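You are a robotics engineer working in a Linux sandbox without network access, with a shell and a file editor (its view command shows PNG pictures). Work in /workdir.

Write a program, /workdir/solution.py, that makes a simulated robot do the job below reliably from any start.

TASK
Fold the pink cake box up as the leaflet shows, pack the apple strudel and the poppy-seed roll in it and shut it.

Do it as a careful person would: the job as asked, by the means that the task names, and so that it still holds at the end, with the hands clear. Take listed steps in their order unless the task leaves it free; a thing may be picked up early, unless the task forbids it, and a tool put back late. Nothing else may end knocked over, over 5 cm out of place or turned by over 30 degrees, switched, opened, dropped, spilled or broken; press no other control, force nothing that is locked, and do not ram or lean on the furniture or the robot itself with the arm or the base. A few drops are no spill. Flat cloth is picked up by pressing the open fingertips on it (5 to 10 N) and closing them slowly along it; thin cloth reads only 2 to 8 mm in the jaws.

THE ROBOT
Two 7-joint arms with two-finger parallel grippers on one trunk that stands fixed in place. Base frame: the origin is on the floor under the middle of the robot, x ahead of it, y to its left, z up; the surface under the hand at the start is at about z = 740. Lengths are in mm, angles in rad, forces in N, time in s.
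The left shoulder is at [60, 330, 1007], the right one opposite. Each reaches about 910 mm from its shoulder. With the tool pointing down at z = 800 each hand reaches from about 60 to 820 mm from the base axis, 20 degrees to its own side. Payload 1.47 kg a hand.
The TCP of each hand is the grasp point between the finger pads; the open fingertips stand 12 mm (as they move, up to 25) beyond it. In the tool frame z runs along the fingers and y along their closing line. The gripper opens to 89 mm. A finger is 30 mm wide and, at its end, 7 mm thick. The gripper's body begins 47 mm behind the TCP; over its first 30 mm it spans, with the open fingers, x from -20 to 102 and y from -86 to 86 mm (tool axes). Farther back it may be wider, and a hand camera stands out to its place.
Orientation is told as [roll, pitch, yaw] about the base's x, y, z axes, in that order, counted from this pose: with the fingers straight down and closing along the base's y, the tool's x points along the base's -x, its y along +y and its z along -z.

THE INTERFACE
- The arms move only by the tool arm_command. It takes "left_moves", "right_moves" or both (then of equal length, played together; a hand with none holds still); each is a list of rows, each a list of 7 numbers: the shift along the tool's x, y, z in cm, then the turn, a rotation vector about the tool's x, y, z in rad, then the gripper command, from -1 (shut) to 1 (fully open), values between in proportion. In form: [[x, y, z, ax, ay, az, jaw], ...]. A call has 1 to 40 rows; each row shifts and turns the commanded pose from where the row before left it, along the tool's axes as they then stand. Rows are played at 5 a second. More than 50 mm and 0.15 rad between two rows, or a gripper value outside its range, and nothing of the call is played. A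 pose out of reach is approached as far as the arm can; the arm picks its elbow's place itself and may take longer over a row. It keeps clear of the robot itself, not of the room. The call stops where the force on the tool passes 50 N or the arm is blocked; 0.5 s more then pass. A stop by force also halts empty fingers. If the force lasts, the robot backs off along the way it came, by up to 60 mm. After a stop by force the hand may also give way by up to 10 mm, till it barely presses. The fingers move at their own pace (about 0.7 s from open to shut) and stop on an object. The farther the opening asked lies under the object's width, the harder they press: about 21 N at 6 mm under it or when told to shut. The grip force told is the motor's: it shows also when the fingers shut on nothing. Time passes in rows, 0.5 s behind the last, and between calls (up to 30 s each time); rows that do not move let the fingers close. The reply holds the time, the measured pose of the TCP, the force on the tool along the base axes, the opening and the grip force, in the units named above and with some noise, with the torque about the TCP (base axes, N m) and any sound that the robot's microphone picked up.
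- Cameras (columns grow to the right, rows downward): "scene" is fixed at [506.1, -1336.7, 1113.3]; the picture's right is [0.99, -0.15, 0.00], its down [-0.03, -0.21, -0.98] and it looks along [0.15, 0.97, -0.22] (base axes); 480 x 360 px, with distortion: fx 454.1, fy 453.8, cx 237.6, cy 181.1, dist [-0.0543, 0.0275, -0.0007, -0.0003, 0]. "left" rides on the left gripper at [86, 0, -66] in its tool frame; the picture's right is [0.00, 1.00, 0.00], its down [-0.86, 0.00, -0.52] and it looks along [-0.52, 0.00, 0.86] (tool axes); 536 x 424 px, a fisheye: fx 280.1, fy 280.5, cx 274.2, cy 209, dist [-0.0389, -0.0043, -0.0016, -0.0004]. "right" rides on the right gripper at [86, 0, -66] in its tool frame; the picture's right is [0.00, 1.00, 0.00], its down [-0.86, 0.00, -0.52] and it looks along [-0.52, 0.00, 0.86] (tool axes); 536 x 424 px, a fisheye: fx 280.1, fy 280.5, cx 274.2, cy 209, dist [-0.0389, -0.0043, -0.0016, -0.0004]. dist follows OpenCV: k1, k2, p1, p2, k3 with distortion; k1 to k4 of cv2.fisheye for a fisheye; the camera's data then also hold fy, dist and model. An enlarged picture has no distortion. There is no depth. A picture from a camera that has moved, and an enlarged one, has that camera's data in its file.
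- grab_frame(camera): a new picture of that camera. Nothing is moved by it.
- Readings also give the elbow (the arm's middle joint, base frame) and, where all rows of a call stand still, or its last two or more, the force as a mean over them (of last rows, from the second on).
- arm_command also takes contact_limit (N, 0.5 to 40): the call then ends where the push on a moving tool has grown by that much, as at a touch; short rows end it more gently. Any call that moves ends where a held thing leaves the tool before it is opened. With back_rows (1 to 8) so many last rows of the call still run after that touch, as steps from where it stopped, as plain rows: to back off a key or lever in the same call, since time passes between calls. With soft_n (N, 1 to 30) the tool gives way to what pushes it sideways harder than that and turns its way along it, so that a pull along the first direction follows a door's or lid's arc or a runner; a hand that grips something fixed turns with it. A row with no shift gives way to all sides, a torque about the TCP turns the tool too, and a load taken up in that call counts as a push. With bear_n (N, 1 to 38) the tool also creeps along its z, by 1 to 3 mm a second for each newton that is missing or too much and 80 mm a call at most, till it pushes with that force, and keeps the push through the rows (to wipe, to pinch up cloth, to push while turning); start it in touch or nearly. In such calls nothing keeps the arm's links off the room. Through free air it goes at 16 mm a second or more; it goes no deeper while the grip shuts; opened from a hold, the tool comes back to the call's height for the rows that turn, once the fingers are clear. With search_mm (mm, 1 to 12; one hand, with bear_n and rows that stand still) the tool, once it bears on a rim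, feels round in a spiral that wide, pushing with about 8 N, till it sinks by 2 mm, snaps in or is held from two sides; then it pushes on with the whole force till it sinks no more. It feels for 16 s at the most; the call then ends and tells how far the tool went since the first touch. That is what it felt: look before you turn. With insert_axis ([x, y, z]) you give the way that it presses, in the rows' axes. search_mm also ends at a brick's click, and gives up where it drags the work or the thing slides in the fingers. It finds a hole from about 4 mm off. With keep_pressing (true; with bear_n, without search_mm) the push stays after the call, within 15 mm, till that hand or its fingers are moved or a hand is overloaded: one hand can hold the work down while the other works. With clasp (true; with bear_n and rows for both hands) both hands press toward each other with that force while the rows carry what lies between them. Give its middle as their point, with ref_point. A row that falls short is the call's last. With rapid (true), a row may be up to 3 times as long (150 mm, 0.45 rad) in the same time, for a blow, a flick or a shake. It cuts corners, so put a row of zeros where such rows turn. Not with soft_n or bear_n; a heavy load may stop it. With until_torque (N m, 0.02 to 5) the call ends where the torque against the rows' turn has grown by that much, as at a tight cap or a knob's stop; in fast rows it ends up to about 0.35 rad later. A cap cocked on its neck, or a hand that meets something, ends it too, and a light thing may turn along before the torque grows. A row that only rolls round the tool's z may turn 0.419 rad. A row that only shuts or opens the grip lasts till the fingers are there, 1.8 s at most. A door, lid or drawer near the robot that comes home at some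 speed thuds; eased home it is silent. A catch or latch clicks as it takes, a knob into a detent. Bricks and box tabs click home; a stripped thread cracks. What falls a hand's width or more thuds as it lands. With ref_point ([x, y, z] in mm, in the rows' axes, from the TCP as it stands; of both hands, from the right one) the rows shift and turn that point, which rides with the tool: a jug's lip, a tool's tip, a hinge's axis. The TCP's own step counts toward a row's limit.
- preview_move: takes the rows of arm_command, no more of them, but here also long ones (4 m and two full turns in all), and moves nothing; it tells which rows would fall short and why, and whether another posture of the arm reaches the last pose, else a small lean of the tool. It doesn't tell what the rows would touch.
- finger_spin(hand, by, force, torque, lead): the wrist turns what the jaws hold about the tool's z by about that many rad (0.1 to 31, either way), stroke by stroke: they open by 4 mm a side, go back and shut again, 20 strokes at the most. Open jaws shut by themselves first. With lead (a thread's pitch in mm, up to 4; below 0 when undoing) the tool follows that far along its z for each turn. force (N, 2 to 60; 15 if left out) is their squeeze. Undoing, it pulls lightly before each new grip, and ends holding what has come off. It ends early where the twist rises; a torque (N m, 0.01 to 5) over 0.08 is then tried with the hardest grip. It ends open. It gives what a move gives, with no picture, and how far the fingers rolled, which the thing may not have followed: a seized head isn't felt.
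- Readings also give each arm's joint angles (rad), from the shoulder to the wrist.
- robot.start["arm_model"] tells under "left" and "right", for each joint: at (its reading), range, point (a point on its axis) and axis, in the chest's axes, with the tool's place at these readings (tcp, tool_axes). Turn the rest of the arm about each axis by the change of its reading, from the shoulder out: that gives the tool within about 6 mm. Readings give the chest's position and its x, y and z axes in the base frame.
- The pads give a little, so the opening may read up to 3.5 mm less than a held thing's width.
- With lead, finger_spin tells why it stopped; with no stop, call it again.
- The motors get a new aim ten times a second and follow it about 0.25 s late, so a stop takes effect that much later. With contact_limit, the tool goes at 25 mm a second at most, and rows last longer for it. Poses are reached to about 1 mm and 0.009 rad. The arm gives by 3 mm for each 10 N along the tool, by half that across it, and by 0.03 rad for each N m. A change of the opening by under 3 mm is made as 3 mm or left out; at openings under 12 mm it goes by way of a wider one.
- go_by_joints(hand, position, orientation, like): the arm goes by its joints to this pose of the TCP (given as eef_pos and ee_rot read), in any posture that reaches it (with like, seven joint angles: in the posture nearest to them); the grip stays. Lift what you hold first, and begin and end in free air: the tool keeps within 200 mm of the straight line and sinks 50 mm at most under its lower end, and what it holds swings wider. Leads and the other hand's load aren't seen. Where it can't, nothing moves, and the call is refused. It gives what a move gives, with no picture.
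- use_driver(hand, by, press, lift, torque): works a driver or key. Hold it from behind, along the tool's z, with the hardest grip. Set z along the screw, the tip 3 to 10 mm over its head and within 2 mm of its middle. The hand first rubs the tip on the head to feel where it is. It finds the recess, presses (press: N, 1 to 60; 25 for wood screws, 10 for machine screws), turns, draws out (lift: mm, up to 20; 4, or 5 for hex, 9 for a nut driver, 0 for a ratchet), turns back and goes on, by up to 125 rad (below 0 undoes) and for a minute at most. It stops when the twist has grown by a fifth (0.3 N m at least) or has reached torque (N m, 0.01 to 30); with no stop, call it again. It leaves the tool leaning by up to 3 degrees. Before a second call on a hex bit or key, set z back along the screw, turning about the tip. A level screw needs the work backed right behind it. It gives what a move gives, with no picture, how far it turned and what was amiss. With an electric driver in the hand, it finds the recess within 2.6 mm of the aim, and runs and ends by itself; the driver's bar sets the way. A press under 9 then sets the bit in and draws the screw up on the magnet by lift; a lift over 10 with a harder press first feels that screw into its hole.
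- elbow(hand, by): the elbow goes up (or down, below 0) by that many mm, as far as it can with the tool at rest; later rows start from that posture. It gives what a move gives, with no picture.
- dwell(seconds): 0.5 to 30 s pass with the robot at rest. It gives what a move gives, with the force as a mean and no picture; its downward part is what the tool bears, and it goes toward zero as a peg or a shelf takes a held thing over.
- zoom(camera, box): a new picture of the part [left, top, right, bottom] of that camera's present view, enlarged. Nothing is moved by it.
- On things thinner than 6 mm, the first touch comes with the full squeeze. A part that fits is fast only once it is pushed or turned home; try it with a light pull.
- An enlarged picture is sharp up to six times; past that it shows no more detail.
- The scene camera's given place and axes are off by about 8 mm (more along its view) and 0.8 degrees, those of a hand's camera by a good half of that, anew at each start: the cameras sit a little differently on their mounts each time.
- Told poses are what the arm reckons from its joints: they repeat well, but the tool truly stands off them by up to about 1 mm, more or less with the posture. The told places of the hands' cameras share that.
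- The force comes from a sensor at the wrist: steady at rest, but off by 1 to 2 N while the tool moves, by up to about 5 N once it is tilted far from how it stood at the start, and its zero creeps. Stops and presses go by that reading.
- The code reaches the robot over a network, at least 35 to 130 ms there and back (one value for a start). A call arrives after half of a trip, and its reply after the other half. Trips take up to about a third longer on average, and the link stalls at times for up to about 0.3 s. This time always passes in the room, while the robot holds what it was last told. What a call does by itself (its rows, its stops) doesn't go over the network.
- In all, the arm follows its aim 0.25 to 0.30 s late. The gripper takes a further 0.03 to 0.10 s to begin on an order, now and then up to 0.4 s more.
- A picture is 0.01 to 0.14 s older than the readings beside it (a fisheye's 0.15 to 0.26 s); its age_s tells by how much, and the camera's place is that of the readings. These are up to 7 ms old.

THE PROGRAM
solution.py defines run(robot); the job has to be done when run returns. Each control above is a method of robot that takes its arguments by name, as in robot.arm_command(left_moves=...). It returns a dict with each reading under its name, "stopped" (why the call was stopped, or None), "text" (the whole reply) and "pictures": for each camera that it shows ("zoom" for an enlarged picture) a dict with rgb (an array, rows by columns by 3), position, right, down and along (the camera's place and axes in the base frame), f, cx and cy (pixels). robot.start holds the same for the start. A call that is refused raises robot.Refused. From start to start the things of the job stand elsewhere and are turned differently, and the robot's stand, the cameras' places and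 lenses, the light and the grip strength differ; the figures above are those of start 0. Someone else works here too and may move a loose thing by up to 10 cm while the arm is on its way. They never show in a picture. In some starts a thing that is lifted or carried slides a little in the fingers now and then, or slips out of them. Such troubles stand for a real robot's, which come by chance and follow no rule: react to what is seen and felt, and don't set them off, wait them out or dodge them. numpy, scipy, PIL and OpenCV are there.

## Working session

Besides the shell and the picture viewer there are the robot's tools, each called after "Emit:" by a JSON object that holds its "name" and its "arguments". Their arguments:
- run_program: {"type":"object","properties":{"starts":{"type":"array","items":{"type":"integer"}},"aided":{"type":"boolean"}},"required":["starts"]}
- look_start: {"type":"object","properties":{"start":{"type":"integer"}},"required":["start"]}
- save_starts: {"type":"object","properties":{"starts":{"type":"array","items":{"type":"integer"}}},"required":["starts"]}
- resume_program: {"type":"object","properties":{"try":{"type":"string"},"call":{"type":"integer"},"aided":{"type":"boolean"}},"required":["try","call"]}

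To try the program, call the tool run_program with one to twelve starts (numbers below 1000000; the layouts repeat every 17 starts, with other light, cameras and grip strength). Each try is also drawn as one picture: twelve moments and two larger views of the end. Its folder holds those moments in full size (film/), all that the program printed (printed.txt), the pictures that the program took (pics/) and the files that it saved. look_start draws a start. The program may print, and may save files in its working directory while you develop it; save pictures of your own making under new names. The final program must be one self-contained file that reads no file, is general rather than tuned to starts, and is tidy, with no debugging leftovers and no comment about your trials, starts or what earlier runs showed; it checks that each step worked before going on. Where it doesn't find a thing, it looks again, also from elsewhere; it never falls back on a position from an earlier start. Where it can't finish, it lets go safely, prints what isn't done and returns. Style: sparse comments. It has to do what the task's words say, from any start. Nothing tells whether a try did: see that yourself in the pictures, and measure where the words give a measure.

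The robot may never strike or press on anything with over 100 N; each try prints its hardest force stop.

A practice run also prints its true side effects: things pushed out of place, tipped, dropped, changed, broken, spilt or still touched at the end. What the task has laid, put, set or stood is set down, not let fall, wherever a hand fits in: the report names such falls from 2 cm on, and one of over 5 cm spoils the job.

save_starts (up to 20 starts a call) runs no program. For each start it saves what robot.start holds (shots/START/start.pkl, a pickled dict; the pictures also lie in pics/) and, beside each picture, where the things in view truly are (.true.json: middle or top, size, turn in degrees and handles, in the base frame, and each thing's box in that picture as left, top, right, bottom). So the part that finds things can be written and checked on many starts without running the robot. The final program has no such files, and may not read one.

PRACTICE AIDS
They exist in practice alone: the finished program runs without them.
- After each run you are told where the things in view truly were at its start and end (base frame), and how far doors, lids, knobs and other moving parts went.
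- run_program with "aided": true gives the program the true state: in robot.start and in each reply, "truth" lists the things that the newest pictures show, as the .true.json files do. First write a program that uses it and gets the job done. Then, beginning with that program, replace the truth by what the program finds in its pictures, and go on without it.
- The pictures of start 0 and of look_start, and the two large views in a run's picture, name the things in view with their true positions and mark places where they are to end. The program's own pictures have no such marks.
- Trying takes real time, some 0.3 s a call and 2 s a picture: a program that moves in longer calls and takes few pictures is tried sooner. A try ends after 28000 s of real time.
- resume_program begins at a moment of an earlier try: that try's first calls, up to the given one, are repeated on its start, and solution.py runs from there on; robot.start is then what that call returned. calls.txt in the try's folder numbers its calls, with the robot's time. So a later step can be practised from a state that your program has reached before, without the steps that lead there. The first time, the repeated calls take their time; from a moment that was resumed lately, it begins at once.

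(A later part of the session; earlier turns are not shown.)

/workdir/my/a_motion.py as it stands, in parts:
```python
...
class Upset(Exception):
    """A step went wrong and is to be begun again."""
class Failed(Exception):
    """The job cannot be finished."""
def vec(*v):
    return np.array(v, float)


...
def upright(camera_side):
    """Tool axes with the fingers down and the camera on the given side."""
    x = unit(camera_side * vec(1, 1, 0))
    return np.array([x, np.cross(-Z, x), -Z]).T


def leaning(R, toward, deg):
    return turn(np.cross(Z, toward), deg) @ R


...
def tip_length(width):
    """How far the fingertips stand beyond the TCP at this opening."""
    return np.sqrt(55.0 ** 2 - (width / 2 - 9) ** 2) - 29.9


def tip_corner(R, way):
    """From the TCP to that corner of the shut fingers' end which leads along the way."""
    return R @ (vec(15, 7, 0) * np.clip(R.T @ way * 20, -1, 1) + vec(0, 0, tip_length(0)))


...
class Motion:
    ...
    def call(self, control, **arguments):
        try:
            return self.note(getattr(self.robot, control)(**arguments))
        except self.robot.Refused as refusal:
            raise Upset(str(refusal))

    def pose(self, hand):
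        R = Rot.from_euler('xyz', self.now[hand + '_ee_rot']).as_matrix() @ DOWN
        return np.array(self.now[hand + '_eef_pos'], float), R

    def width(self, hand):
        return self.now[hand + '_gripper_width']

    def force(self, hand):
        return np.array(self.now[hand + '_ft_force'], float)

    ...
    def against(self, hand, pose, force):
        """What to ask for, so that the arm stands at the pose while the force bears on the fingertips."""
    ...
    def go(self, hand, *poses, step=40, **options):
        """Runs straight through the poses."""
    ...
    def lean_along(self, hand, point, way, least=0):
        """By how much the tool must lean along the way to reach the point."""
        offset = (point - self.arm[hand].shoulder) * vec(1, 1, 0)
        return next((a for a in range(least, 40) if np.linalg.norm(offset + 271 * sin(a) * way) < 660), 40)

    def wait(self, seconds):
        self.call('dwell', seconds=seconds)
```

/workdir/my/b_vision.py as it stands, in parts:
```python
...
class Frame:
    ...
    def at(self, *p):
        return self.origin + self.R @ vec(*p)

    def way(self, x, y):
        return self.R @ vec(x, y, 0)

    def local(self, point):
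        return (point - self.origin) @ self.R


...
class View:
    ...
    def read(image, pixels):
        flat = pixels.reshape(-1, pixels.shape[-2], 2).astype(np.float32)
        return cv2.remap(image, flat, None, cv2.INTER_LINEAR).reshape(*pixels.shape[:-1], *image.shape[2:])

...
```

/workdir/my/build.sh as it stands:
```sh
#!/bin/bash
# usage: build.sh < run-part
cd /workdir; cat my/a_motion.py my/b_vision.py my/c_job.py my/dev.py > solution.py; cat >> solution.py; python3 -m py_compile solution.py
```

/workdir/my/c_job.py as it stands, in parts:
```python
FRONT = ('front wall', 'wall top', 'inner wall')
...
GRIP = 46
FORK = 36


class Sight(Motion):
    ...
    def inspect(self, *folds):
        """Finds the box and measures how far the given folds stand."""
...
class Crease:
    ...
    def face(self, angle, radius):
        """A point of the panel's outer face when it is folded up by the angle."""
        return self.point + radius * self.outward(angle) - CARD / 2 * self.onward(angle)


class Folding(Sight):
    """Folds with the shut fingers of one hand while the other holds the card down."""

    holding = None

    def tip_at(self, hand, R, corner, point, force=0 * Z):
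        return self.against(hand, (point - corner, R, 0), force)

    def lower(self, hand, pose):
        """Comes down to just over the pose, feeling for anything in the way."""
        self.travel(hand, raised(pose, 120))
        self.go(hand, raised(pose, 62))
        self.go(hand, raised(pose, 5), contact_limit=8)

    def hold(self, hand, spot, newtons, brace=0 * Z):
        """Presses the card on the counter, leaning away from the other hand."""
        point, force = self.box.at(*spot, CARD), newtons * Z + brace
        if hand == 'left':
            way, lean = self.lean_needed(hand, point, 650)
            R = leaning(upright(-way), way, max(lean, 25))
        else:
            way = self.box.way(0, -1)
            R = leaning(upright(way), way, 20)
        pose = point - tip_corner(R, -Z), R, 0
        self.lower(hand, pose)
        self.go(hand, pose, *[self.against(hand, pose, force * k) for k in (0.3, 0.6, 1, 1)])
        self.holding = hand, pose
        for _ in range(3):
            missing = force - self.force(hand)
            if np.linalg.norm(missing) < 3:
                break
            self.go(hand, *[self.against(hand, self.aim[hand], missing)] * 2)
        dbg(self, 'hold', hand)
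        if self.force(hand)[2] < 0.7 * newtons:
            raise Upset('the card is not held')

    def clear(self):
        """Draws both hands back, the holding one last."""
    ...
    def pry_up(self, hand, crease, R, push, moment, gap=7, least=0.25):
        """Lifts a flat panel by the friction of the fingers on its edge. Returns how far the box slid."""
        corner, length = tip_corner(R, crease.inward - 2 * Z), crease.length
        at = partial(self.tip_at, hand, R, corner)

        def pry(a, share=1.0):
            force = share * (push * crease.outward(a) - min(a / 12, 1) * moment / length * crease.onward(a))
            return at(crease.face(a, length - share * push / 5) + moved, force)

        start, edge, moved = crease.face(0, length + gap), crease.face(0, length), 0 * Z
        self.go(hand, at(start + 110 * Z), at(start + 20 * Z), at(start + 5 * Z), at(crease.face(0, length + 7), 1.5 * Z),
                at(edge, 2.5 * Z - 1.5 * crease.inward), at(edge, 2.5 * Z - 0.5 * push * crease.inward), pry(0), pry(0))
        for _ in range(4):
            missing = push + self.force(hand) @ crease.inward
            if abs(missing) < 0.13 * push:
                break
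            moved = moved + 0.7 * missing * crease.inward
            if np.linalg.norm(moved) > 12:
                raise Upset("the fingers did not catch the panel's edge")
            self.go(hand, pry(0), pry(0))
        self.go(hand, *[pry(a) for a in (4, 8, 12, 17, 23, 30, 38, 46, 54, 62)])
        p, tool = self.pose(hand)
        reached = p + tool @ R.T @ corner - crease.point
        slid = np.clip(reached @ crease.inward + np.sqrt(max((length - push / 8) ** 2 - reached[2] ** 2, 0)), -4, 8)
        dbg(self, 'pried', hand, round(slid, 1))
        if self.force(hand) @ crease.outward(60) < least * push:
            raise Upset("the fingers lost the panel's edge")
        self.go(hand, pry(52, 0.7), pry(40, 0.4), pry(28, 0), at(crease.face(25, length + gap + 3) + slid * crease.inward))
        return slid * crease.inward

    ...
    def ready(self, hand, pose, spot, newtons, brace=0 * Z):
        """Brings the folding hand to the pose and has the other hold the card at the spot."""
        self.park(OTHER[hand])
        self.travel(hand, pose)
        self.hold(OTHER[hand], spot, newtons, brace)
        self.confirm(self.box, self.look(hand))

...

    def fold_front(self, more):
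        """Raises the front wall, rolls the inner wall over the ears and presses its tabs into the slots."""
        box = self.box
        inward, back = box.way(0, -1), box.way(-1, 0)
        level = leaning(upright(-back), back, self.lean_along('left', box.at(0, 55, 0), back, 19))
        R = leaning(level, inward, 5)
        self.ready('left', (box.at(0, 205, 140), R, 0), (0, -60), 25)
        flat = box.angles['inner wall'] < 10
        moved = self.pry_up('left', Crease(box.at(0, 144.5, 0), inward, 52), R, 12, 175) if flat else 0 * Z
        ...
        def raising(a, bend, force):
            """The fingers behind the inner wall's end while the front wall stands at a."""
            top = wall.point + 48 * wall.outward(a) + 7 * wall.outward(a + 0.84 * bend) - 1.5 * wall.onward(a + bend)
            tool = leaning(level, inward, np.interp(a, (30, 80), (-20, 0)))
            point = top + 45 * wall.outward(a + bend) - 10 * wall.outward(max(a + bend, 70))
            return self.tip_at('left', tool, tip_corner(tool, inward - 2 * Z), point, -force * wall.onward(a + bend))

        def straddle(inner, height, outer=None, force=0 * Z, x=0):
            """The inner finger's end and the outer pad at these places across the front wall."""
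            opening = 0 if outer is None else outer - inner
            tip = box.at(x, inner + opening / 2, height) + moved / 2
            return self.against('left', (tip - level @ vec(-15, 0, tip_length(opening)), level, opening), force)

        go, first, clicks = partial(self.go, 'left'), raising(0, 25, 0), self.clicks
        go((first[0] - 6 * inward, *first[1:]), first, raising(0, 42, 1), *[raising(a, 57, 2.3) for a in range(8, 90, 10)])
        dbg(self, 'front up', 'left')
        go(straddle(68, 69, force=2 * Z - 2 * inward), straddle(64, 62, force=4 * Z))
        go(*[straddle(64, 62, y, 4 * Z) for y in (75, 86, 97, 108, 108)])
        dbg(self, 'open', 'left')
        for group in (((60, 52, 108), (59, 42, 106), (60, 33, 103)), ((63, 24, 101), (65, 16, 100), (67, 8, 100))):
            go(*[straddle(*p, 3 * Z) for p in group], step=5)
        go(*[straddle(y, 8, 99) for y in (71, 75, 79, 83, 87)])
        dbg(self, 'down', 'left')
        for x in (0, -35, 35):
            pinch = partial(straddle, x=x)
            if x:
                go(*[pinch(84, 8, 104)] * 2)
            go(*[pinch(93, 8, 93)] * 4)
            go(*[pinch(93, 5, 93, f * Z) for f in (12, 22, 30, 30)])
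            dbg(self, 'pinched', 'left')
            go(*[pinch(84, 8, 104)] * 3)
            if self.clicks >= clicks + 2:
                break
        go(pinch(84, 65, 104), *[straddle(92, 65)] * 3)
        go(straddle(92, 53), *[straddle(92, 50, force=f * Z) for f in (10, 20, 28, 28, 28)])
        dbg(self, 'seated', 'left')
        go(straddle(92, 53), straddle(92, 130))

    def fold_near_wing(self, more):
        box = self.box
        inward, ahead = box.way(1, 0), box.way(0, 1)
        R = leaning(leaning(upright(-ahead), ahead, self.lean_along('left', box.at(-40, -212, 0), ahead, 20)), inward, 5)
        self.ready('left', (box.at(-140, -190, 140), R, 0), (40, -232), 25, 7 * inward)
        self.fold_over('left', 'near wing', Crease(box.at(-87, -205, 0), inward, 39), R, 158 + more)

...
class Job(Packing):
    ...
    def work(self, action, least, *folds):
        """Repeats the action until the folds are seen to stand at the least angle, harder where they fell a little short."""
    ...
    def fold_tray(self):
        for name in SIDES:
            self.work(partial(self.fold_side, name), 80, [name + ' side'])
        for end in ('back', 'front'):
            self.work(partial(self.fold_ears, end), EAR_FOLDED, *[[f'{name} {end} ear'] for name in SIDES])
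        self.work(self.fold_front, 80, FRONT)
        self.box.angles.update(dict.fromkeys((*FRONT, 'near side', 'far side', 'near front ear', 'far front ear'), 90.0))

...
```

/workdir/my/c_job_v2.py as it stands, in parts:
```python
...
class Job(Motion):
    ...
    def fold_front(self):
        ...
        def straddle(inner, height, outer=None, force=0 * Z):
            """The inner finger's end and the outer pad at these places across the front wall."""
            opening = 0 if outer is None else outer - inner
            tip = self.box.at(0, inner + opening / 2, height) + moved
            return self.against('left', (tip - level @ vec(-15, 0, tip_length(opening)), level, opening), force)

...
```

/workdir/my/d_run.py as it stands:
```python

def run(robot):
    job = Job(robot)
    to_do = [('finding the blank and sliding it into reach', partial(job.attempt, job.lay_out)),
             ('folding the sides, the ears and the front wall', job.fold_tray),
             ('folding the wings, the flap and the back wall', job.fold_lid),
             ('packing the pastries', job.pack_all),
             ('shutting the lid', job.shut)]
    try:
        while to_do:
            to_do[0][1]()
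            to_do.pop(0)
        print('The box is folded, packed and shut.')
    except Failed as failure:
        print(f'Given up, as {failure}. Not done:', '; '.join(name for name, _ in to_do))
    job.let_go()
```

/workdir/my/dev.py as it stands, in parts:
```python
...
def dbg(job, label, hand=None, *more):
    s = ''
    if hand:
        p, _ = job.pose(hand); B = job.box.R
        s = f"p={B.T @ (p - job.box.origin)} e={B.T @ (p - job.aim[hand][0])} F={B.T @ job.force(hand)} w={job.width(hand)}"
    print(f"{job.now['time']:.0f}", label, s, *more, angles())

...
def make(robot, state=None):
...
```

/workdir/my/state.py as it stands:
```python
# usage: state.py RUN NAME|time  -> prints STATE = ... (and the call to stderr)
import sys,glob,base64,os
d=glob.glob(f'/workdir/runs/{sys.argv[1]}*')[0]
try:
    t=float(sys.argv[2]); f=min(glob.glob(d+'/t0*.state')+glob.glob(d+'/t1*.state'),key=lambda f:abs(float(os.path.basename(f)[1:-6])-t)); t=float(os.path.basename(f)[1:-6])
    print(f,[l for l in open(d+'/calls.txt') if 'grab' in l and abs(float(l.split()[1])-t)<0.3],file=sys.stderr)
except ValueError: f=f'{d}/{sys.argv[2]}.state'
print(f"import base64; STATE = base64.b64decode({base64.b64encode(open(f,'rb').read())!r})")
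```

View /workdir/runs/065_start14/film.png

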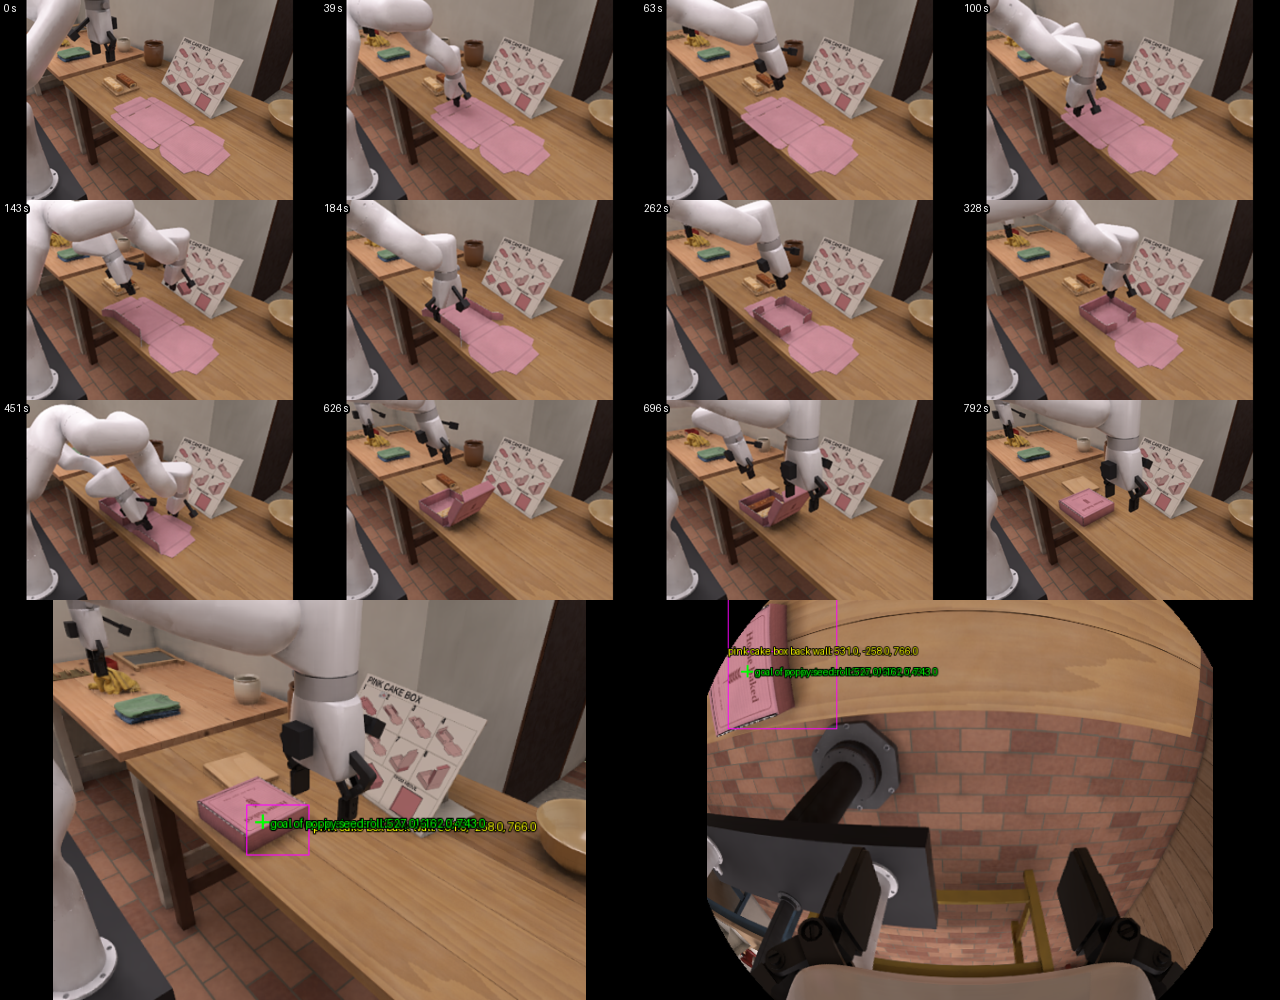

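```bash
cd /workdir; sed -n '/^1[3-7][0-9] /p' runs/065_start14/calls.txt | awk '$2>255 && $2<325' | tr '\n' ';'; python3 - <<'EOF'
s=open('my/c_job.py').read()
a=s.index("    def fold_front"); b=s.index("    def fold_near_wing")
body=s[a:b]
body=body.replace('''            go(*[straddle(*p, 3 * Z) for p in group], step=5)
        go(*[straddle(y, 8, 99) for y in (71, 75, 79, 83, 87)])
''','''            for p in group:
                go(straddle(*p, 3 * Z), step=5); dbg(self, str(p), 'left')
        for y in (71, 75, 79, 83, 87):
            go(straddle(y, 8, 99)); dbg(self, str(y), 'left')
''').replace("for x in (0, -35, 35):","for x in (0,):")
open('my/x.py','w').write("class T(Job):\n"+body+'''
def run(robot):
    job=make(robot,STATE); job.__class__=T
    job.fold_front(0)
''')
EOF
(python3 my/state.py 065_start14 263; cat my/x.py) | my/build.sh
```

```text
131 255.1 s arm_command;132 256.2 s arm_command;133 257.9 s arm_command;134 260.2 s go_by_joints;135 262.4 s go_by_joints;136 264.1 s arm_command;137 265.2 s dwell;138 265.3 s grab_frame;139 267.1 s go_by_joints;140 270.2 s go_by_joints;141 273.1 s go_by_joints;142 274.7 s arm_command;143 275.8 s arm_command;144 278.7 s arm_command;145 280.4 s arm_command;146 281.5 s dwell;147 281.6 s grab_frame;148 284.4 s arm_command;149 287.1 s arm_command;150 289.3 s arm_command;151 293.0 s arm_command;152 294.0 s arm_command;153 295.7 s arm_command;154 297.5 s arm_command;155 299.9 s arm_command;156 300.8 s arm_command;157 302.4 s arm_command;158 303.9 s arm_command;159 305.3 s arm_command;160 306.6 s arm_command;161 308.2 s arm_command;162 309.6 s arm_command;163 311.1 s arm_command;164 312.9 s arm_command;165 314.3 s arm_command;166 315.1 s arm_command;167 316.7 s arm_command;168 318.1 s arm_command;169 319.4 s arm_command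;170 321.1 s arm_command;171 322.9 s arm_command;172 324.2 s arm_command;/workdir/runs/065_start14/t00265.2.state ['138 265.3 s grab_frame\n']
```

Emit:
{"name": "resume_program", "arguments": {"try": "065_start14", "call": 138, "aided": true}}

```text
start 14: the program ran to its end; ended at 323 s after 34 calls; force stops 0; side effects: cake box is still touched; cake box front is still touched; cake box inner is still touched; picture: runs/066_start14/film.png
truly, at the start (base frame, mm): pink cake box middle [572.0, -300.0, 741.0], turned -179.0 degrees; apple strudel middle [593.0, 68.0, 769.0], turned -4.0 degrees; pink cake box inside top [572.0, -302.0, 743.0], turned -179.0 degrees; poppy-seed roll middle [677.0, 62.0, 769.0], turned -4.0 degrees; folded green t-shirt middle [648.0, 720.0, 771.0], turned -89.0 degrees; folded blue t-shirt middle [640.0, 711.0, 750.0], turned -91.0 degrees; pink cake box right side middle [457.0, -302.0, 741.0], turned to 0.0 degrees (shut 90.0, open 0.0); pink cake box right front ear middle [454.0, -180.0, 741.0], turned to -0.0 degrees (shut 90.0, open 0.0); pink cake box right back ear middle [459.0, -423.0, 741.0], turned to 0.0 degrees (shut 90.0, open 0.0); pink cake box front wall middle [570.0, -179.0, 741.0], turned to -0.0 degrees (shut 90.0, open 0.0); pink cake box wall top middle [569.0, -152.0, 741.0], turned to -0.0 degrees (shut 90.0, open 0.0); pink cake box inner wall middle [569.0, -125.0, 741.0], turned to 0.0 degrees (shut 90.0, open 0.0); pink cake box back wall middle [574.0, -421.0, 741.0], turned to -0.0 degrees (shut 90.0, open 0.0)
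truly, at the end (base frame, mm): pink cake box middle [540.0, -243.0, 787.0], turned -178.0 degrees; apple strudel middle [593.0, 68.0, 769.0], turned -4.0 degrees; pink cake box inside top [540.0, -245.0, 787.0], turned -178.0 degrees; poppy-seed roll middle [677.0, 62.0, 769.0], turned -4.0 degrees; pink cake box wall top middle [537.0, -181.0, 876.0], turned to 55.7 degrees (shut 90.0, open 0.0); pink cake box back wall middle [544.0, -353.0, 741.0], turned to 27.9 degrees (shut 90.0, open 0.0); pink cake box inner wall middle [538.0, -187.0, 853.0], turned to 94.7 degrees (shut 90.0, open 0.0); pink cake box front wall middle [537.0, -168.0, 854.0], turned to 86.8 degrees (shut 90.0, open 0.0); pink cake box right back ear middle [479.0, -342.0, 763.0], turned to 83.9 degrees (shut 90.0, open 0.0); pink cake box left back ear middle [608.0, -336.0, 763.0], turned to 85.6 degrees (shut 90.0, open 0.0); pink cake box right front ear middle [475.0, -174.0, 852.0], turned to 89.4 degrees (shut 90.0, open 0.0); pink cake box left front ear middle [599.0, -169.0, 851.0], turned to 89.5 degrees (shut 90.0, open 0.0); pink cake box right side middle [449.0, -258.0, 808.0], turned to 89.8 degrees (shut 90.0, open 0.0); pink cake box left side middle [631.0, -251.0, 808.0], turned to 90.5 degrees (shut 90.0, open 0.0); pink cake box lid middle [549.0, -468.0, 741.0], turned to 0.0 degrees (shut 90.0, open 0.0); pink cake box right lid wing middle [443.0, -475.0, 742.0], turned to 0.2 degrees (shut 90.0, open 0.0)
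truly, parts that move: pink cake box right side turns from 90 (shut) to 0 (open) degrees: 0 at the start, 0 to 156.7 on the way, 89.8 at the end; pink cake box right front ear turns from 90 (shut) to 0 (open) degrees: -0 at the start, -65.2 to 162 on the way, 89.4 at the end; pink cake box right back ear turns from 90 (shut) to 0 (open) degrees: 0 at the start, -65.2 to 163.4 on the way, 83.9 at the end; pink cake box front wall turns from 90 (shut) to 0 (open) degrees: -0 at the start, -0 to 90.9 on the way, 86.8 at the end; pink cake box wall top turns from 90 (shut) to 0 (open) degrees: -0 at the start, -0 to 98.4 on the way, 55.7 at the end; pink cake box inner wall turns from 90 (shut) to 0 (open) degrees: 0 at the start, 0 to 97.4 on the way, 94.7 at the end; pink cake box back wall turns from 90 (shut) to 0 (open) degrees: -0 at the start, -0 to 27.9 on the way, 27.9 at the end; pink cake box right lid wing turns from 90 (shut) to 0 (open) degrees: 0 at the start, 0 to 0.2 on the way, 0.2 at the end
280 hold p=[ -0.2 -53.9  29.8] e=[ 6.3 -2.  13.6] F=[-1.3 -0.2 24.2] w=0.0 Rbear=84 Rside=83 Lbear=86 Rfear=87 Lside=84 Lfear=87 |538 -270 2
    v1 pink  share=0.88 doubt=1.0 err=[-1.2  1.7 -0.2]
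288 pried p=[  2.5 172.8  71.2] e=[2.6 6.1 2.5] F=[-0.   8.7  5.4] w=0.0 5.8 walltop=39 innerwall=20 |538 -272 2
294 front up p=[  3.3  66.  104.3] e=[0.4 0.3 1.5] F=[0.1 1.3 1.8] w=0.0 Rfear=94 Lfear=93 fwall=91 innerwall=15 |538 -272 2
296 open p=[ 2.7 81.8 88.6] e=[-0.9 -2.2  2.8] F=[-0.  -0.3  3.4] w=44.0 Rfear=97 Lfear=96 walltop=62 |538 -272 2
298 (60, 52, 108) p=[ 3.3 80.2 80.2] e=[-0.6 -1.6  3.8] F=[-0.3  0.5  4. ] w=48.8 Rside=86 Lside=86 Lfear=98 walltop=69 innerwall=20 |538 -272 2
300 (59, 42, 106) p=[ 3.5 78.6 69.9] e=[-0.4 -1.7  3.4] F=[ 0.1 -0.1  3.5] w=46.4 Rside=89 Rfear=95 Lside=89 Lfear=95 walltop=84 |538 -272 2
301 (60, 33, 103) p=[ 3.4 77.3 61.6] e=[-0.2 -2.   3.7] F=[-0.1 -0.3  4.4] w=43.2 Rfear=93 Lfear=93 walltop=98 |538 -272 2
302 (63, 24, 101) p=[ 3.6 76.5 55.1] e=[ 0.2 -3.3  5.7] F=[-0.1 -0.7  5.8] w=39.2 innerwall=32 |538 -272 2
304 (65, 16, 100) p=[ 3.1 77.5 47.4] e=[-0.2 -2.9  5.7] F=[ 1.  -0.9  4.6] w=36.0 innerwall=45 |538 -272 2
305 (67, 8, 100) p=[ 2.8 78.7 36.5] e=[-0.5 -2.7  2.7] F=[ 0.7 -1.3  2.6] w=32.4 Rfear=91 Lfear=91 innerwall=52 |538 -272 2
306 71 p=[ 2.6 80.4 35.1] e=[-0.9 -1.7 -1.7] F=[ 0.8 -1.9 -0.6] w=29.2 innerwall=57 |538 -272 2
  STOP stopped in row 1 (left hand): the held thing left the tool; the commanded pose is now the measured one
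309 75 p=[ 3.5 82.9 37.1] e=[ 0.  -1.1  0.1] F=[ 0.7 -0.8 -0.5] w=26.0 fwall=89 innerwall=61 |539 -271 1
310 79 p=[ 3.9 84.2 37.5] e=[ 0.4 -1.8  0.5] F=[ 0.2 -2.  -0.3] w=24.8 walltop=96 innerwall=63 |539 -270 1
312 83 p=[ 4.1 85.9 38.1] e=[ 0.6 -2.2  1.1] F=[ 0.2 -2.6 -0.3] w=22.8 walltop=90 innerwall=72 |539 -269 1
313 87 p=[ 4.3 87.7 38.1] e=[ 0.8 -2.4  1.1] F=[ 0.  -2.7  0.8] w=21.6 walltop=87 innerwall=77 |539 -268 1
313 down p=[ 4.3 87.7 38.1] e=[ 0.8 -2.4  1.1] F=[ 0.  -2.7  0.8] w=21.6  |539 -268 1
316 pinched p=[ 4.6 87.8 36.3] e=[  5.  -10.3  30.1] F=[-3.3  1.  32.4] w=21.6 walltop=84 innerwall=80 |539 -268 1
322 seated p=[ 4.3 92.1 69.6] e=[ 4.2 -3.5 16.9] F=[-0.7  4.5 16.7] w=11.2 walltop=72 innerwall=97 |540 -268 1
```

```bash
cd /workdir; cat > my/mk.py <<'EOF'
import sys
s=open('/workdir/my/c_job.py').read()
a=s.index("    def fold_front"); b=s.index("        go(*[straddle(y, 8, 99)")
body=s[a:b].replace("force=0 * Z, x=0):","force=0 * Z, x=0, lean=0):").replace(
"            return self.against('left', (tip - level @ vec(-15, 0, tip_length(opening)), level, opening), force)",
"            tool = leaning(level, -inward, lean)\n            return self.against('left', (tip - tool @ vec(-15, 0, tip_length(opening)), tool, opening), force)")
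print("class T(Job):\n"+body+sys.stdin.read()+'''
def run(robot):
    job=make(robot,STATE); job.__class__=T
    job.fold_front(0)
''')
EOF
(python3 my/state.py 065_start14 263; python3 my/mk.py <<'EOF'
        dbg(self, 'low', 'left')
        for y, h, o, f in ((71, 5, 100, 2), (75, 6, 101, 4), (79, 8, 102, 6), (83, 10, 102, 7), (86, 11, 102, 8), (89, 12, 102, 8)):
            go(straddle(y, h, o, f * inward - 0.4 * f * Z)); dbg(self, str(y), 'left', self.now['left_finger_force'], self.force('right'))
        go(*[straddle(93, 10, 93)] * 4); dbg(self, 'shut', 'left')
        go(*[straddle(93, 5, 93, f * Z) for f in (12, 22, 30, 30)])
        dbg(self, 'pinched', 'left')
EOF
) | my/build.sh
```

```text
/workdir/runs/065_start14/t00265.2.state ['138 265.3 s grab_frame\n']
```

Emit:
{"name": "resume_program", "arguments": {"try": "065_start14", "call": 138, "aided": true}}

```text
start 14: the program ran to its end; ended at 309 s after 25 calls; force stops 0; side effects: cake box is still touched; cake box front is still touched; cake box inner is still touched; picture: runs/067_start14/film.png
truly, at the start (base frame, mm): pink cake box middle [572.0, -300.0, 741.0], turned -179.0 degrees; apple strudel middle [593.0, 68.0, 769.0], turned -4.0 degrees; pink cake box inside top [572.0, -302.0, 743.0], turned -179.0 degrees; poppy-seed roll middle [677.0, 62.0, 769.0], turned -4.0 degrees; folded green t-shirt middle [648.0, 720.0, 771.0], turned -89.0 degrees; folded blue t-shirt middle [640.0, 711.0, 750.0], turned -91.0 degrees; pink cake box right side middle [457.0, -302.0, 741.0], turned to 0.0 degrees (shut 90.0, open 0.0); pink cake box right front ear middle [454.0, -180.0, 741.0], turned to -0.0 degrees (shut 90.0, open 0.0); pink cake box right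 back ear middle [459.0, -423.0, 741.0], turned to 0.0 degrees (shut 90.0, open 0.0); pink cake box front wall middle [570.0, -179.0, 741.0], turned to -0.0 degrees (shut 90.0, open 0.0); pink cake box wall top middle [569.0, -152.0, 741.0], turned to -0.0 degrees (shut 90.0, open 0.0); pink cake box inner wall middle [569.0, -125.0, 741.0], turned to 0.0 degrees (shut 90.0, open 0.0); pink cake box back wall middle [574.0, -421.0, 741.0], turned to -0.0 degrees (shut 90.0, open 0.0)
truly, at the end (base frame, mm): pink cake box middle [539.0, -267.0, 741.0], turned -179.0 degrees; apple strudel middle [593.0, 68.0, 769.0], turned -4.0 degrees; pink cake box inside top [539.0, -269.0, 743.0], turned -179.0 degrees; poppy-seed roll middle [677.0, 62.0, 769.0], turned -4.0 degrees; pink cake box inner wall middle [536.0, -177.0, 767.0], turned to 99.4 degrees (shut 90.0, open 0.0); pink cake box front wall middle [536.0, -171.0, 766.0], turned to 90.3 degrees (shut 90.0, open 0.0); pink cake box wall top middle [536.0, -174.0, 790.0], turned to 81.0 degrees (shut 90.0, open 0.0); pink cake box left front ear middle [598.0, -172.0, 765.0], turned to 89.8 degrees (shut 90.0, open 0.0); pink cake box right front ear middle [474.0, -175.0, 765.0], turned to 89.8 degrees (shut 90.0, open 0.0); pink cake box back wall middle [542.0, -388.0, 741.0], turned to 0.1 degrees (shut 90.0, open 0.0); pink cake box left back ear middle [606.0, -360.0, 765.0], turned to 86.0 degrees (shut 90.0, open 0.0); pink cake box right back ear middle [477.0, -365.0, 765.0], turned to 83.6 degrees (shut 90.0, open 0.0); pink cake box left side middle [630.0, -265.0, 766.0], turned to 90.5 degrees (shut 90.0, open 0.0); pink cake box right side middle [447.0, -269.0, 766.0], turned to 90.5 degrees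 (shut 90.0, open 0.0); pink cake box lid middle [545.0, -503.0, 742.0], turned to -0.1 degrees (shut 90.0, open 0.0); pink cake box left lid wing middle [651.0, -504.0, 742.0], turned to 0.1 degrees (shut 90.0, open 0.0)
truly, parts that move: pink cake box right side turns from 90 (shut) to 0 (open) degrees: 0 at the start, 0 to 90.5 on the way, 90.5 at the end; pink cake box right front ear turns from 90 (shut) to 0 (open) degrees: -0 at the start, -0 to 96.5 on the way, 89.8 at the end; pink cake box right back ear turns from 90 (shut) to 0 (open) degrees: 0 at the start, 0 to 83.7 on the way, 83.6 at the end; pink cake box front wall turns from 90 (shut) to 0 (open) degrees: -0 at the start, -0.1 to 90.6 on the way, 90.3 at the end; pink cake box wall top turns from 90 (shut) to 0 (open) degrees: -0 at the start, -0 to 97.6 on the way, 81 at the end; pink cake box inner wall turns from 90 (shut) to 0 (open) degrees: 0 at the start, 0 to 109.1 on the way, 99.4 at the end; pink cake box back wall turns from 90 (shut) to 0 (open) degrees: -0 at the start, -0 to 1.1 on the way, 0.1 at the end; pink cake box left back ear turns from 90 (shut) to 0 (open) degrees: 86.1 at the start, 86 to 86.1 on the way, 86 at the end
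279 hold p=[ -0.1 -53.5  29.7] e=[ 6.4 -1.5 13.5] F=[-1.1 -0.3 24. ] w=0.0 Rbear=84 Rside=83 Lbear=86 Rfear=87 Lside=84 Lfear=87 |538 -270 2
    v1 pink  share=0.87 doubt=1.0 err=[-1.3  1.7 -0.2]
286 pried p=[  3.1 173.7  70.4] e=[3.2 5.9 1.7] F=[0.2 9.2 5.9] w=0.0 5.9 walltop=37 innerwall=21 |538 -271 2
291 front up p=[  3.9  66.9 104.4] e=[1.  1.2 1.6] F=[1.1 1.5 2. ] w=0.0 Rfear=93 Lfear=92 fwall=90 innerwall=16 |538 -271 2
294 open p=[ 3.4 82.2 89. ] e=[-0.2 -1.8  3.2] F=[ 0.6 -0.5  3.3] w=44.0 Rfear=96 Lfear=96 walltop=60 |538 -271 2
297 low p=[ 2.9 79.5 34.8] e=[-0.3 -1.8  1. ] F=[ 0.  -1.9  1.3] w=34.4 Rside=90 Rfear=92 Lside=90 Lfear=92 walltop=98 innerwall=52 |538 -271 2
299 71 p=[ 2.6 82.2 32.8] e=[-1.8 -1.7 -1.1] F=[-0.3 -3.4 -1.1] w=30.4 2.2 [-1.  -1.6 23.8] innerwall=58 |538 -271 2
300 75 p=[ 2.6 84.2 32.6] e=[-2.6 -3.6 -2.6] F=[ 0.7 -7.  -3.7] w=28.0 4.3 [-1.1 -0.7 24.1] Rfear=90 Lfear=90 walltop=96 innerwall=63 |538 -270 2
302 79 p=[ 1.9 86.9 33.6] e=[-4.1 -4.7 -3.8] F=[  0.8 -10.2  -0.5] w=26.0 6.9 [-1.1  3.2 24.6]  |538 -267 2
303 83 p=[ 2.3 89.6 35.7] e=[-4.1 -4.8 -3.8] F=[ 0.5 -9.9 -6.4] w=21.2 5.8 [-1.   3.9 24.9] walltop=83 innerwall=83 |538 -267 2 z=742.0 tilt=1
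304 86 p=[ 2.4 91.2 37.2] e=[-4.3 -5.4 -3.4] F=[ 0.1 -9.8 -6.2] w=18.0 6.3 [-0.2  4.4 24.3] walltop=77 innerwall=92 |538 -266 2 z=743.0 tilt=1
306 89 p=[ 2.6 92.9 38.5] e=[-4.2 -5.2 -3.1] F=[-0.2 -9.8 -6.1] w=15.2 6.2 [-0.3  4.7 24.6] walltop=72 innerwall=100 |538 -266 2 z=743.0 tilt=1
307 shut p=[ 3.9 94.3 35.2] e=[ 0.1  4.2 -3.2] F=[-1.4  3.8 -1.2] w=9.2 innerwall=109 |539 -267 2
  SOUND heard: click, click
309 pinched p=[ 4.9 93.9 31.6] e=[ 5.5 -3.9 25. ] F=[-4.4  7.7 29.1] w=9.6 walltop=81 innerwall=99 |539 -267 1
```

```bash
cd /workdir; python3 - <<'EOF'
s=open('my/c_job.py').read()
a=s.index("        go(*[straddle(y, 8, 99) for y in"); b=s.index("        go(straddle(92, 53), *[straddle(92, 50")
s=s[:a]+'''        for rise in (7, 9, 11):
            # Rising as they close, the fingers ease the tabs over the floor.
            go(*[straddle(y, 5 + rise * s, 100 + s, (2 + 5 * s) * (inward - 0.4 * Z))
                 for y, s in ((71, 0), (75, 0.2), (78, 0.4), (80, 0.6), (83, 0.8), (86, 0.9), (89, 1), (89, 1))])
            dbg(self, 'down', 'left')
            go(*[straddle(93, 10, 93)] * 4)
            go(*[straddle(93, 5, 93, f * Z) for f in (12, 22, 30, 30)])
            dbg(self, 'pinched', 'left')
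            self.locked = self.width('left') < 11
            if self.locked and self.clicks >= 2:
                break
            go(*[straddle(64, 8, 104)] * 3)
        if not self.locked:
            go(straddle(64, 80, 104))
            raise Upset('the tabs are not in their slots')
        go(*[straddle(84, 8, 104)] * 3, straddle(84, 65, 104), *[straddle(92, 65)] * 3)
'''+s[b:]
s=s.replace("force=0 * Z, x=0):","force=0 * Z):").replace("box.at(x, inner + opening / 2, height)","box.at(0, inner + opening / 2, height)")
s=s.replace("go, first, clicks = partial(self.go, 'left'), raising(0, 25, 0), self.clicks","go, first = partial(self.go, 'left'), raising(0, 25, 0)")
s=s.replace("    holding = None\n\n","    holding, locked = None, False\n\n")
s=s.replace('''        self.work(self.fold_front, 80, FRONT)
''','''        for _ in range(3):
            if not self.locked:
                self.work(self.fold_front, 80, FRONT)
        if not self.locked:
            raise Failed("the front wall's tabs do not go into their slots")
''')
s=s.replace('''        start, edge, moved = crease.face(0, length + gap), crease.face(0, length), 0 * Z
        self.go(hand, at(start + 110 * Z), at(start + 20 * Z), at(start + 5 * Z), at(crease.face(0, length + 7), 1.5 * Z),
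                at(edge, 2.5 * Z - 1.5 * crease.inward), at(edge, 2.5 * Z - 0.5 * push * crease.inward), pry(0), pry(0))
''','''        start, near, edge = (crease.face(0, length + off) for off in (gap, 7, 0))
        # At the counter's brink the fingers must stay above its top, or they catch it instead of the card.
        moved, rest = (LIFT * Z, 0 * Z) if -8 < edge[0] - self.edge < 18 else (0 * Z, 2.5 * Z)
        self.go(hand, at(start + 110 * Z), at(start + 20 * Z), at(start + 5 * Z), at(near + moved, 0.6 * rest),
                at(edge + moved, rest - 1.5 * crease.inward), at(edge + moved, rest - 0.5 * push * crease.inward), pry(0), pry(0))
        dbg(self, 'edge', hand)
''')
s=s.replace("FORK = 36\n","FORK = 36\nLIFT = 1.0\n")
open('my/c_job.py','w').write(s)
EOF
(python3 my/state.py 065_start6 346; cat <<'EOF'
def run(robot):
    global LIFT
    job=make(robot,STATE)
    for LIFT in (2.6, 2.0, 1.5, 1.0, 0.5):
        print('LIFT',LIFT)
        try:
            job.fold_near_wing(0); break
        except Upset as e: print(e); job.clear(); job.inspect(['near wing'])
EOF
) | my/build.sh
```

```text
/workdir/runs/065_start6/t00346.2.state ['188 346.3 s grab_frame\n']
```

Emit:
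{"name": "resume_program", "arguments": {"try": "065_start6", "call": 188, "aided": true}}

```text
start 6: the program ran to its end; ended at 513 s after 95 calls; force stops 0; side effects: none; picture: runs/068_start6/film.png
truly, at the start (base frame, mm): pink cake box middle [588.0, -74.0, 741.0], turned -169.0 degrees; apple strudel middle [830.0, 161.0, 769.0], turned -180.0 degrees; pink cake box inside top [589.0, -76.0, 743.0], turned -169.0 degrees; poppy-seed roll middle [746.0, 161.0, 769.0], turned -180.0 degrees; pink cake box right side middle [475.0, -95.0, 741.0], turned to 0.0 degrees (shut 90.0, open 0.0); pink cake box right back ear middle [497.0, -214.0, 741.0], turned to 0.0 degrees (shut 90.0, open 0.0); pink cake box inner wall middle [556.0, 98.0, 741.0], turned to 0.0 degrees (shut 90.0, open 0.0); pink cake box right front ear middle [452.0, 25.0, 741.0], turned to -0.0 degrees (shut 90.0, open 0.0); pink cake box back wall middle [611.0, -193.0, 741.0], turned to -0.0 degrees (shut 90.0, open 0.0); pink cake box wall top middle [561.0, 71.0, 741.0], turned to -0.0 degrees (shut 90.0, open 0.0); pink cake box right lid wing middle [528.0, -329.0, 741.0], turned to 0.0 degrees (shut 90.0, open 0.0); pink cake box front wall middle [566.0, 45.0, 741.0], turned to -0.0 degrees (shut 90.0, open 0.0); pink cake box lid middle [632.0, -306.0, 741.0], turned to 0.0 degrees (shut 90.0, open 0.0); pink cake box left side middle [702.0, -53.0, 741.0], turned to 0.0 degrees (shut 90.0, open 0.0); pink cake box left back ear middle [724.0, -171.0, 741.0], turned to 0.0 degrees (shut 90.0, open 0.0); pink cake box left front ear middle [679.0, 67.0, 741.0], turned to -0.0 degrees (shut 90.0, open 0.0)
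truly, at the end (base frame, mm): pink cake box middle [531.0, -125.0, 742.0], turned -178.0 degrees; apple strudel middle [830.0, 161.0, 769.0], turned -180.0 degrees; pink cake box inside top [531.0, -127.0, 743.0], turned -178.0 degrees; poppy-seed roll middle [746.0, 161.0, 769.0], turned -180.0 degrees; pink cake box right back ear middle [469.0, -223.0, 765.0], turned to 84.8 degrees (shut 90.0, open 0.0); pink cake box right side middle [439.0, -128.0, 766.0], turned to 90.5 degrees (shut 90.0, open 0.0); pink cake box back wall middle [534.0, -246.0, 742.0], turned to -0.1 degrees (shut 90.0, open 0.0); pink cake box left back ear middle [598.0, -219.0, 765.0], turned to 84.8 degrees (shut 90.0, open 0.0); pink cake box wall top middle [528.0, -32.0, 789.0], turned to 93.6 degrees (shut 90.0, open 0.0); pink cake box left side middle [622.0, -122.0, 766.0], turned to 90.5 degrees (shut 90.0, open 0.0); pink cake box inner wall middle [528.0, -35.0, 765.0], turned to 85.5 degrees (shut 90.0, open 0.0); pink cake box front wall middle [528.0, -28.0, 766.0], turned to 89.4 degrees (shut 90.0, open 0.0); pink cake box right lid wing middle [432.0, -368.0, 742.0], turned to 0.0 degrees (shut 90.0, open 0.0); pink cake box lid middle [538.0, -361.0, 741.0], turned to 0.1 degrees (shut 90.0, open 0.0); pink cake box left lid wing middle [643.0, -361.0, 742.0], turned to 0.4 degrees (shut 90.0, open 0.0); pink cake box lid flap middle [541.0, -472.0, 742.0], turned to 0.2 degrees (shut 90.0, open 0.0)
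truly, parts that move: pink cake box right side turns from 90 (shut) to 0 (open) degrees: 0 at the start, 0 to 157.8 on the way, 90.5 at the end; pink cake box right back ear turns from 90 (shut) to 0 (open) degrees: 0 at the start, -68.6 to 165.8 on the way, 84.8 at the end; pink cake box inner wall turns from 90 (shut) to 0 (open) degrees: 0 at the start, 0 to 109.3 on the way, 85.5 at the end; pink cake box right front ear turns from 90 (shut) to 0 (open) degrees: -0 at the start, -68.6 to 163.1 on the way, 89.6 at the end; pink cake box back wall turns from 90 (shut) to 0 (open) degrees: -0 at the start, -0.1 to 0.3 on the way, -0.1 at the end; pink cake box wall top turns from 90 (shut) to 0 (open) degrees: -0 at the start, -0 to 97.7 on the way, 93.6 at the end; pink cake box right lid wing turns from 90 (shut) to 0 (open) degrees: 0 at the start, 0 to 0.4 on the way, 0 at the end; pink cake box front wall turns from 90 (shut) to 0 (open) degrees: -0 at the start, -0.1 to 90.7 on the way, 89.4 at the end
LIFT 2.6
362 hold p=[  39.6 -226.    30. ] e=[12.1 -2.4 18.5] F=[ 5.2 -0.  26.5] w=0.0 Rbear=85 Rside=90 Lbear=85 walltop=94 Rfear=90 Lside=90 innerwall=86 fwall=89 Lfear=90 |533 -126 2
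    v1 pink  share=1.03 doubt=1.1 err=[-0.8 -0.8  0.1]
367 edge p=[-112.  -196.6   33.4] e=[-0.4  0.   0.1] F=[ 0.2 -0.3 -0.1] w=0.0  |533 -126 2
the fingers did not catch the panel's edge
    v2 pink  share=0.98 doubt=1.0 err=[0.7 0.6 0.2] inner wall=90/86
LIFT 2.0
396 hold p=[  39.3 -226.6   30.3] e=[11.8 -3.  18.9] F=[ 5.  -0.2 26.2] w=0.0  |532 -126 2
    v3 pink  share=1.02 doubt=1.1 err=[-0.3 -0.6 -0. ]
401 edge p=[-111.5 -196.7   32.8] e=[0.1 0.  0.1] F=[ 0.4 -0.4 -0.3] w=0.0  |532 -126 2
the fingers did not catch the panel's edge
    v4 pink  share=0.98 doubt=1.0 err=[-0.1  1.1  0.1] inner wall=90/86
LIFT 1.5
430 hold p=[  39.3 -226.2   30.3] e=[12.  -2.4 18.4] F=[ 7.7 -0.4 23.7] w=0.0  |532 -126 2
    v5 pink  share=1.00 doubt=1.1 err=[-1.  -0.4 -0.1]
434 edge p=[-112.2 -196.4   31.8] e=[-0.6  0.3 -0.4] F=[ 1.  -0.3 -0.2] w=0.0  |532 -126 2
the fingers did not catch the panel's edge
    v6 pink  share=0.98 doubt=1.0 err=[ 0.8  0.5 -0.1] inner wall=90/86 near wing=4/0
LIFT 1.0
462 hold p=[  39.5 -226.    30.2] e=[12.1 -2.3 18.6] F=[ 6.2 -0.4 24.7] w=0.0  |531 -125 2
    v7 pink  share=1.00 doubt=1.1 err=[-0.3 -0.8 -0.3]
466 edge p=[-111.4 -196.7   32.1] e=[0.4 0.5 0.2] F=[ 1.2 -0.1 -0.2] w=0.0  |531 -125 2
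the fingers did not catch the panel's edge
    v8 pink  share=0.99 doubt=1.0 err=[ 0.3  0.6 -0.2] inner wall=90/86 near wing=4/0
LIFT 0.5
496 hold p=[  39.  -226.5   30.2] e=[11.8 -2.1 18.1] F=[ 7.9 -0.2 23.6] w=0.0  |531 -125 2
    v9 pink  share=1.01 doubt=1.1 err=[-0.8 -0.6 -0.4]
500 edge p=[-127.9 -200.3   29.8] e=[-16.2  -3.1  -1.5] F=[-14.4   0.6   1. ] w=0.0  |531 -125 2
503 pried p=[ -97.8 -196.    54.6] e=[0.1 0.  0.3] F=[ 0.6  0.1 -0.2] w=0.0 8.0  |531 -125 2
the fingers lost the panel's edge
    v10 pink  share=0.98 doubt=1.0 err=[-0.   0.7 -0.3] inner wall=90/86 near wing=4/0
```

```bash
cd /workdir; (python3 my/state.py 065_start6 346; cat <<'EOF'
def run(robot):
    job=self=make(robot,STATE)
    box = self.box
    inward, ahead = box.way(1, 0), box.way(0, 1)
    lean=self.lean_along('left', box.at(-40, -212, 0), ahead, 20); print('lean',lean)
    R = leaning(leaning(upright(-ahead), ahead, lean), inward, 5)
    self.ready('left', (box.at(-140, -190, 140), R, 0), (40, -232), 25, 7 * inward)
    corner=tip_corner(R, inward - 2 * Z); print('corner',box.R.T@corner)
    at = partial(self.tip_at, 'left', R, corner)
    def show(l):
        self.wait(0.5); p,T=self.pose('left'); print(l,'corner',box.local(p+T@R.T@corner),'F',box.R.T@self.force('left'), np.degrees(box.R.T@Rot.from_matrix(T@R.T).as_rotvec()))
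    for x in (-100,-122,-129,-136):
        self.go('left',at(box.at(x,-205,20)),at(box.at(x,-205,6)))
        for z in (4,3,2,1,0,-1,-2,-3):
            self.go('left',at(box.at(x,-205,z))); show((x,z))
            if self.force('left')[2]>4: break
        self.go('left',at(box.at(x,-205,20)))
    self.call('zoom',camera='left',box=[170,150,370,350])
EOF
) | my/build.sh
```

```text
/workdir/runs/065_start6/t00346.2.state ['188 346.3 s grab_frame\n']
```

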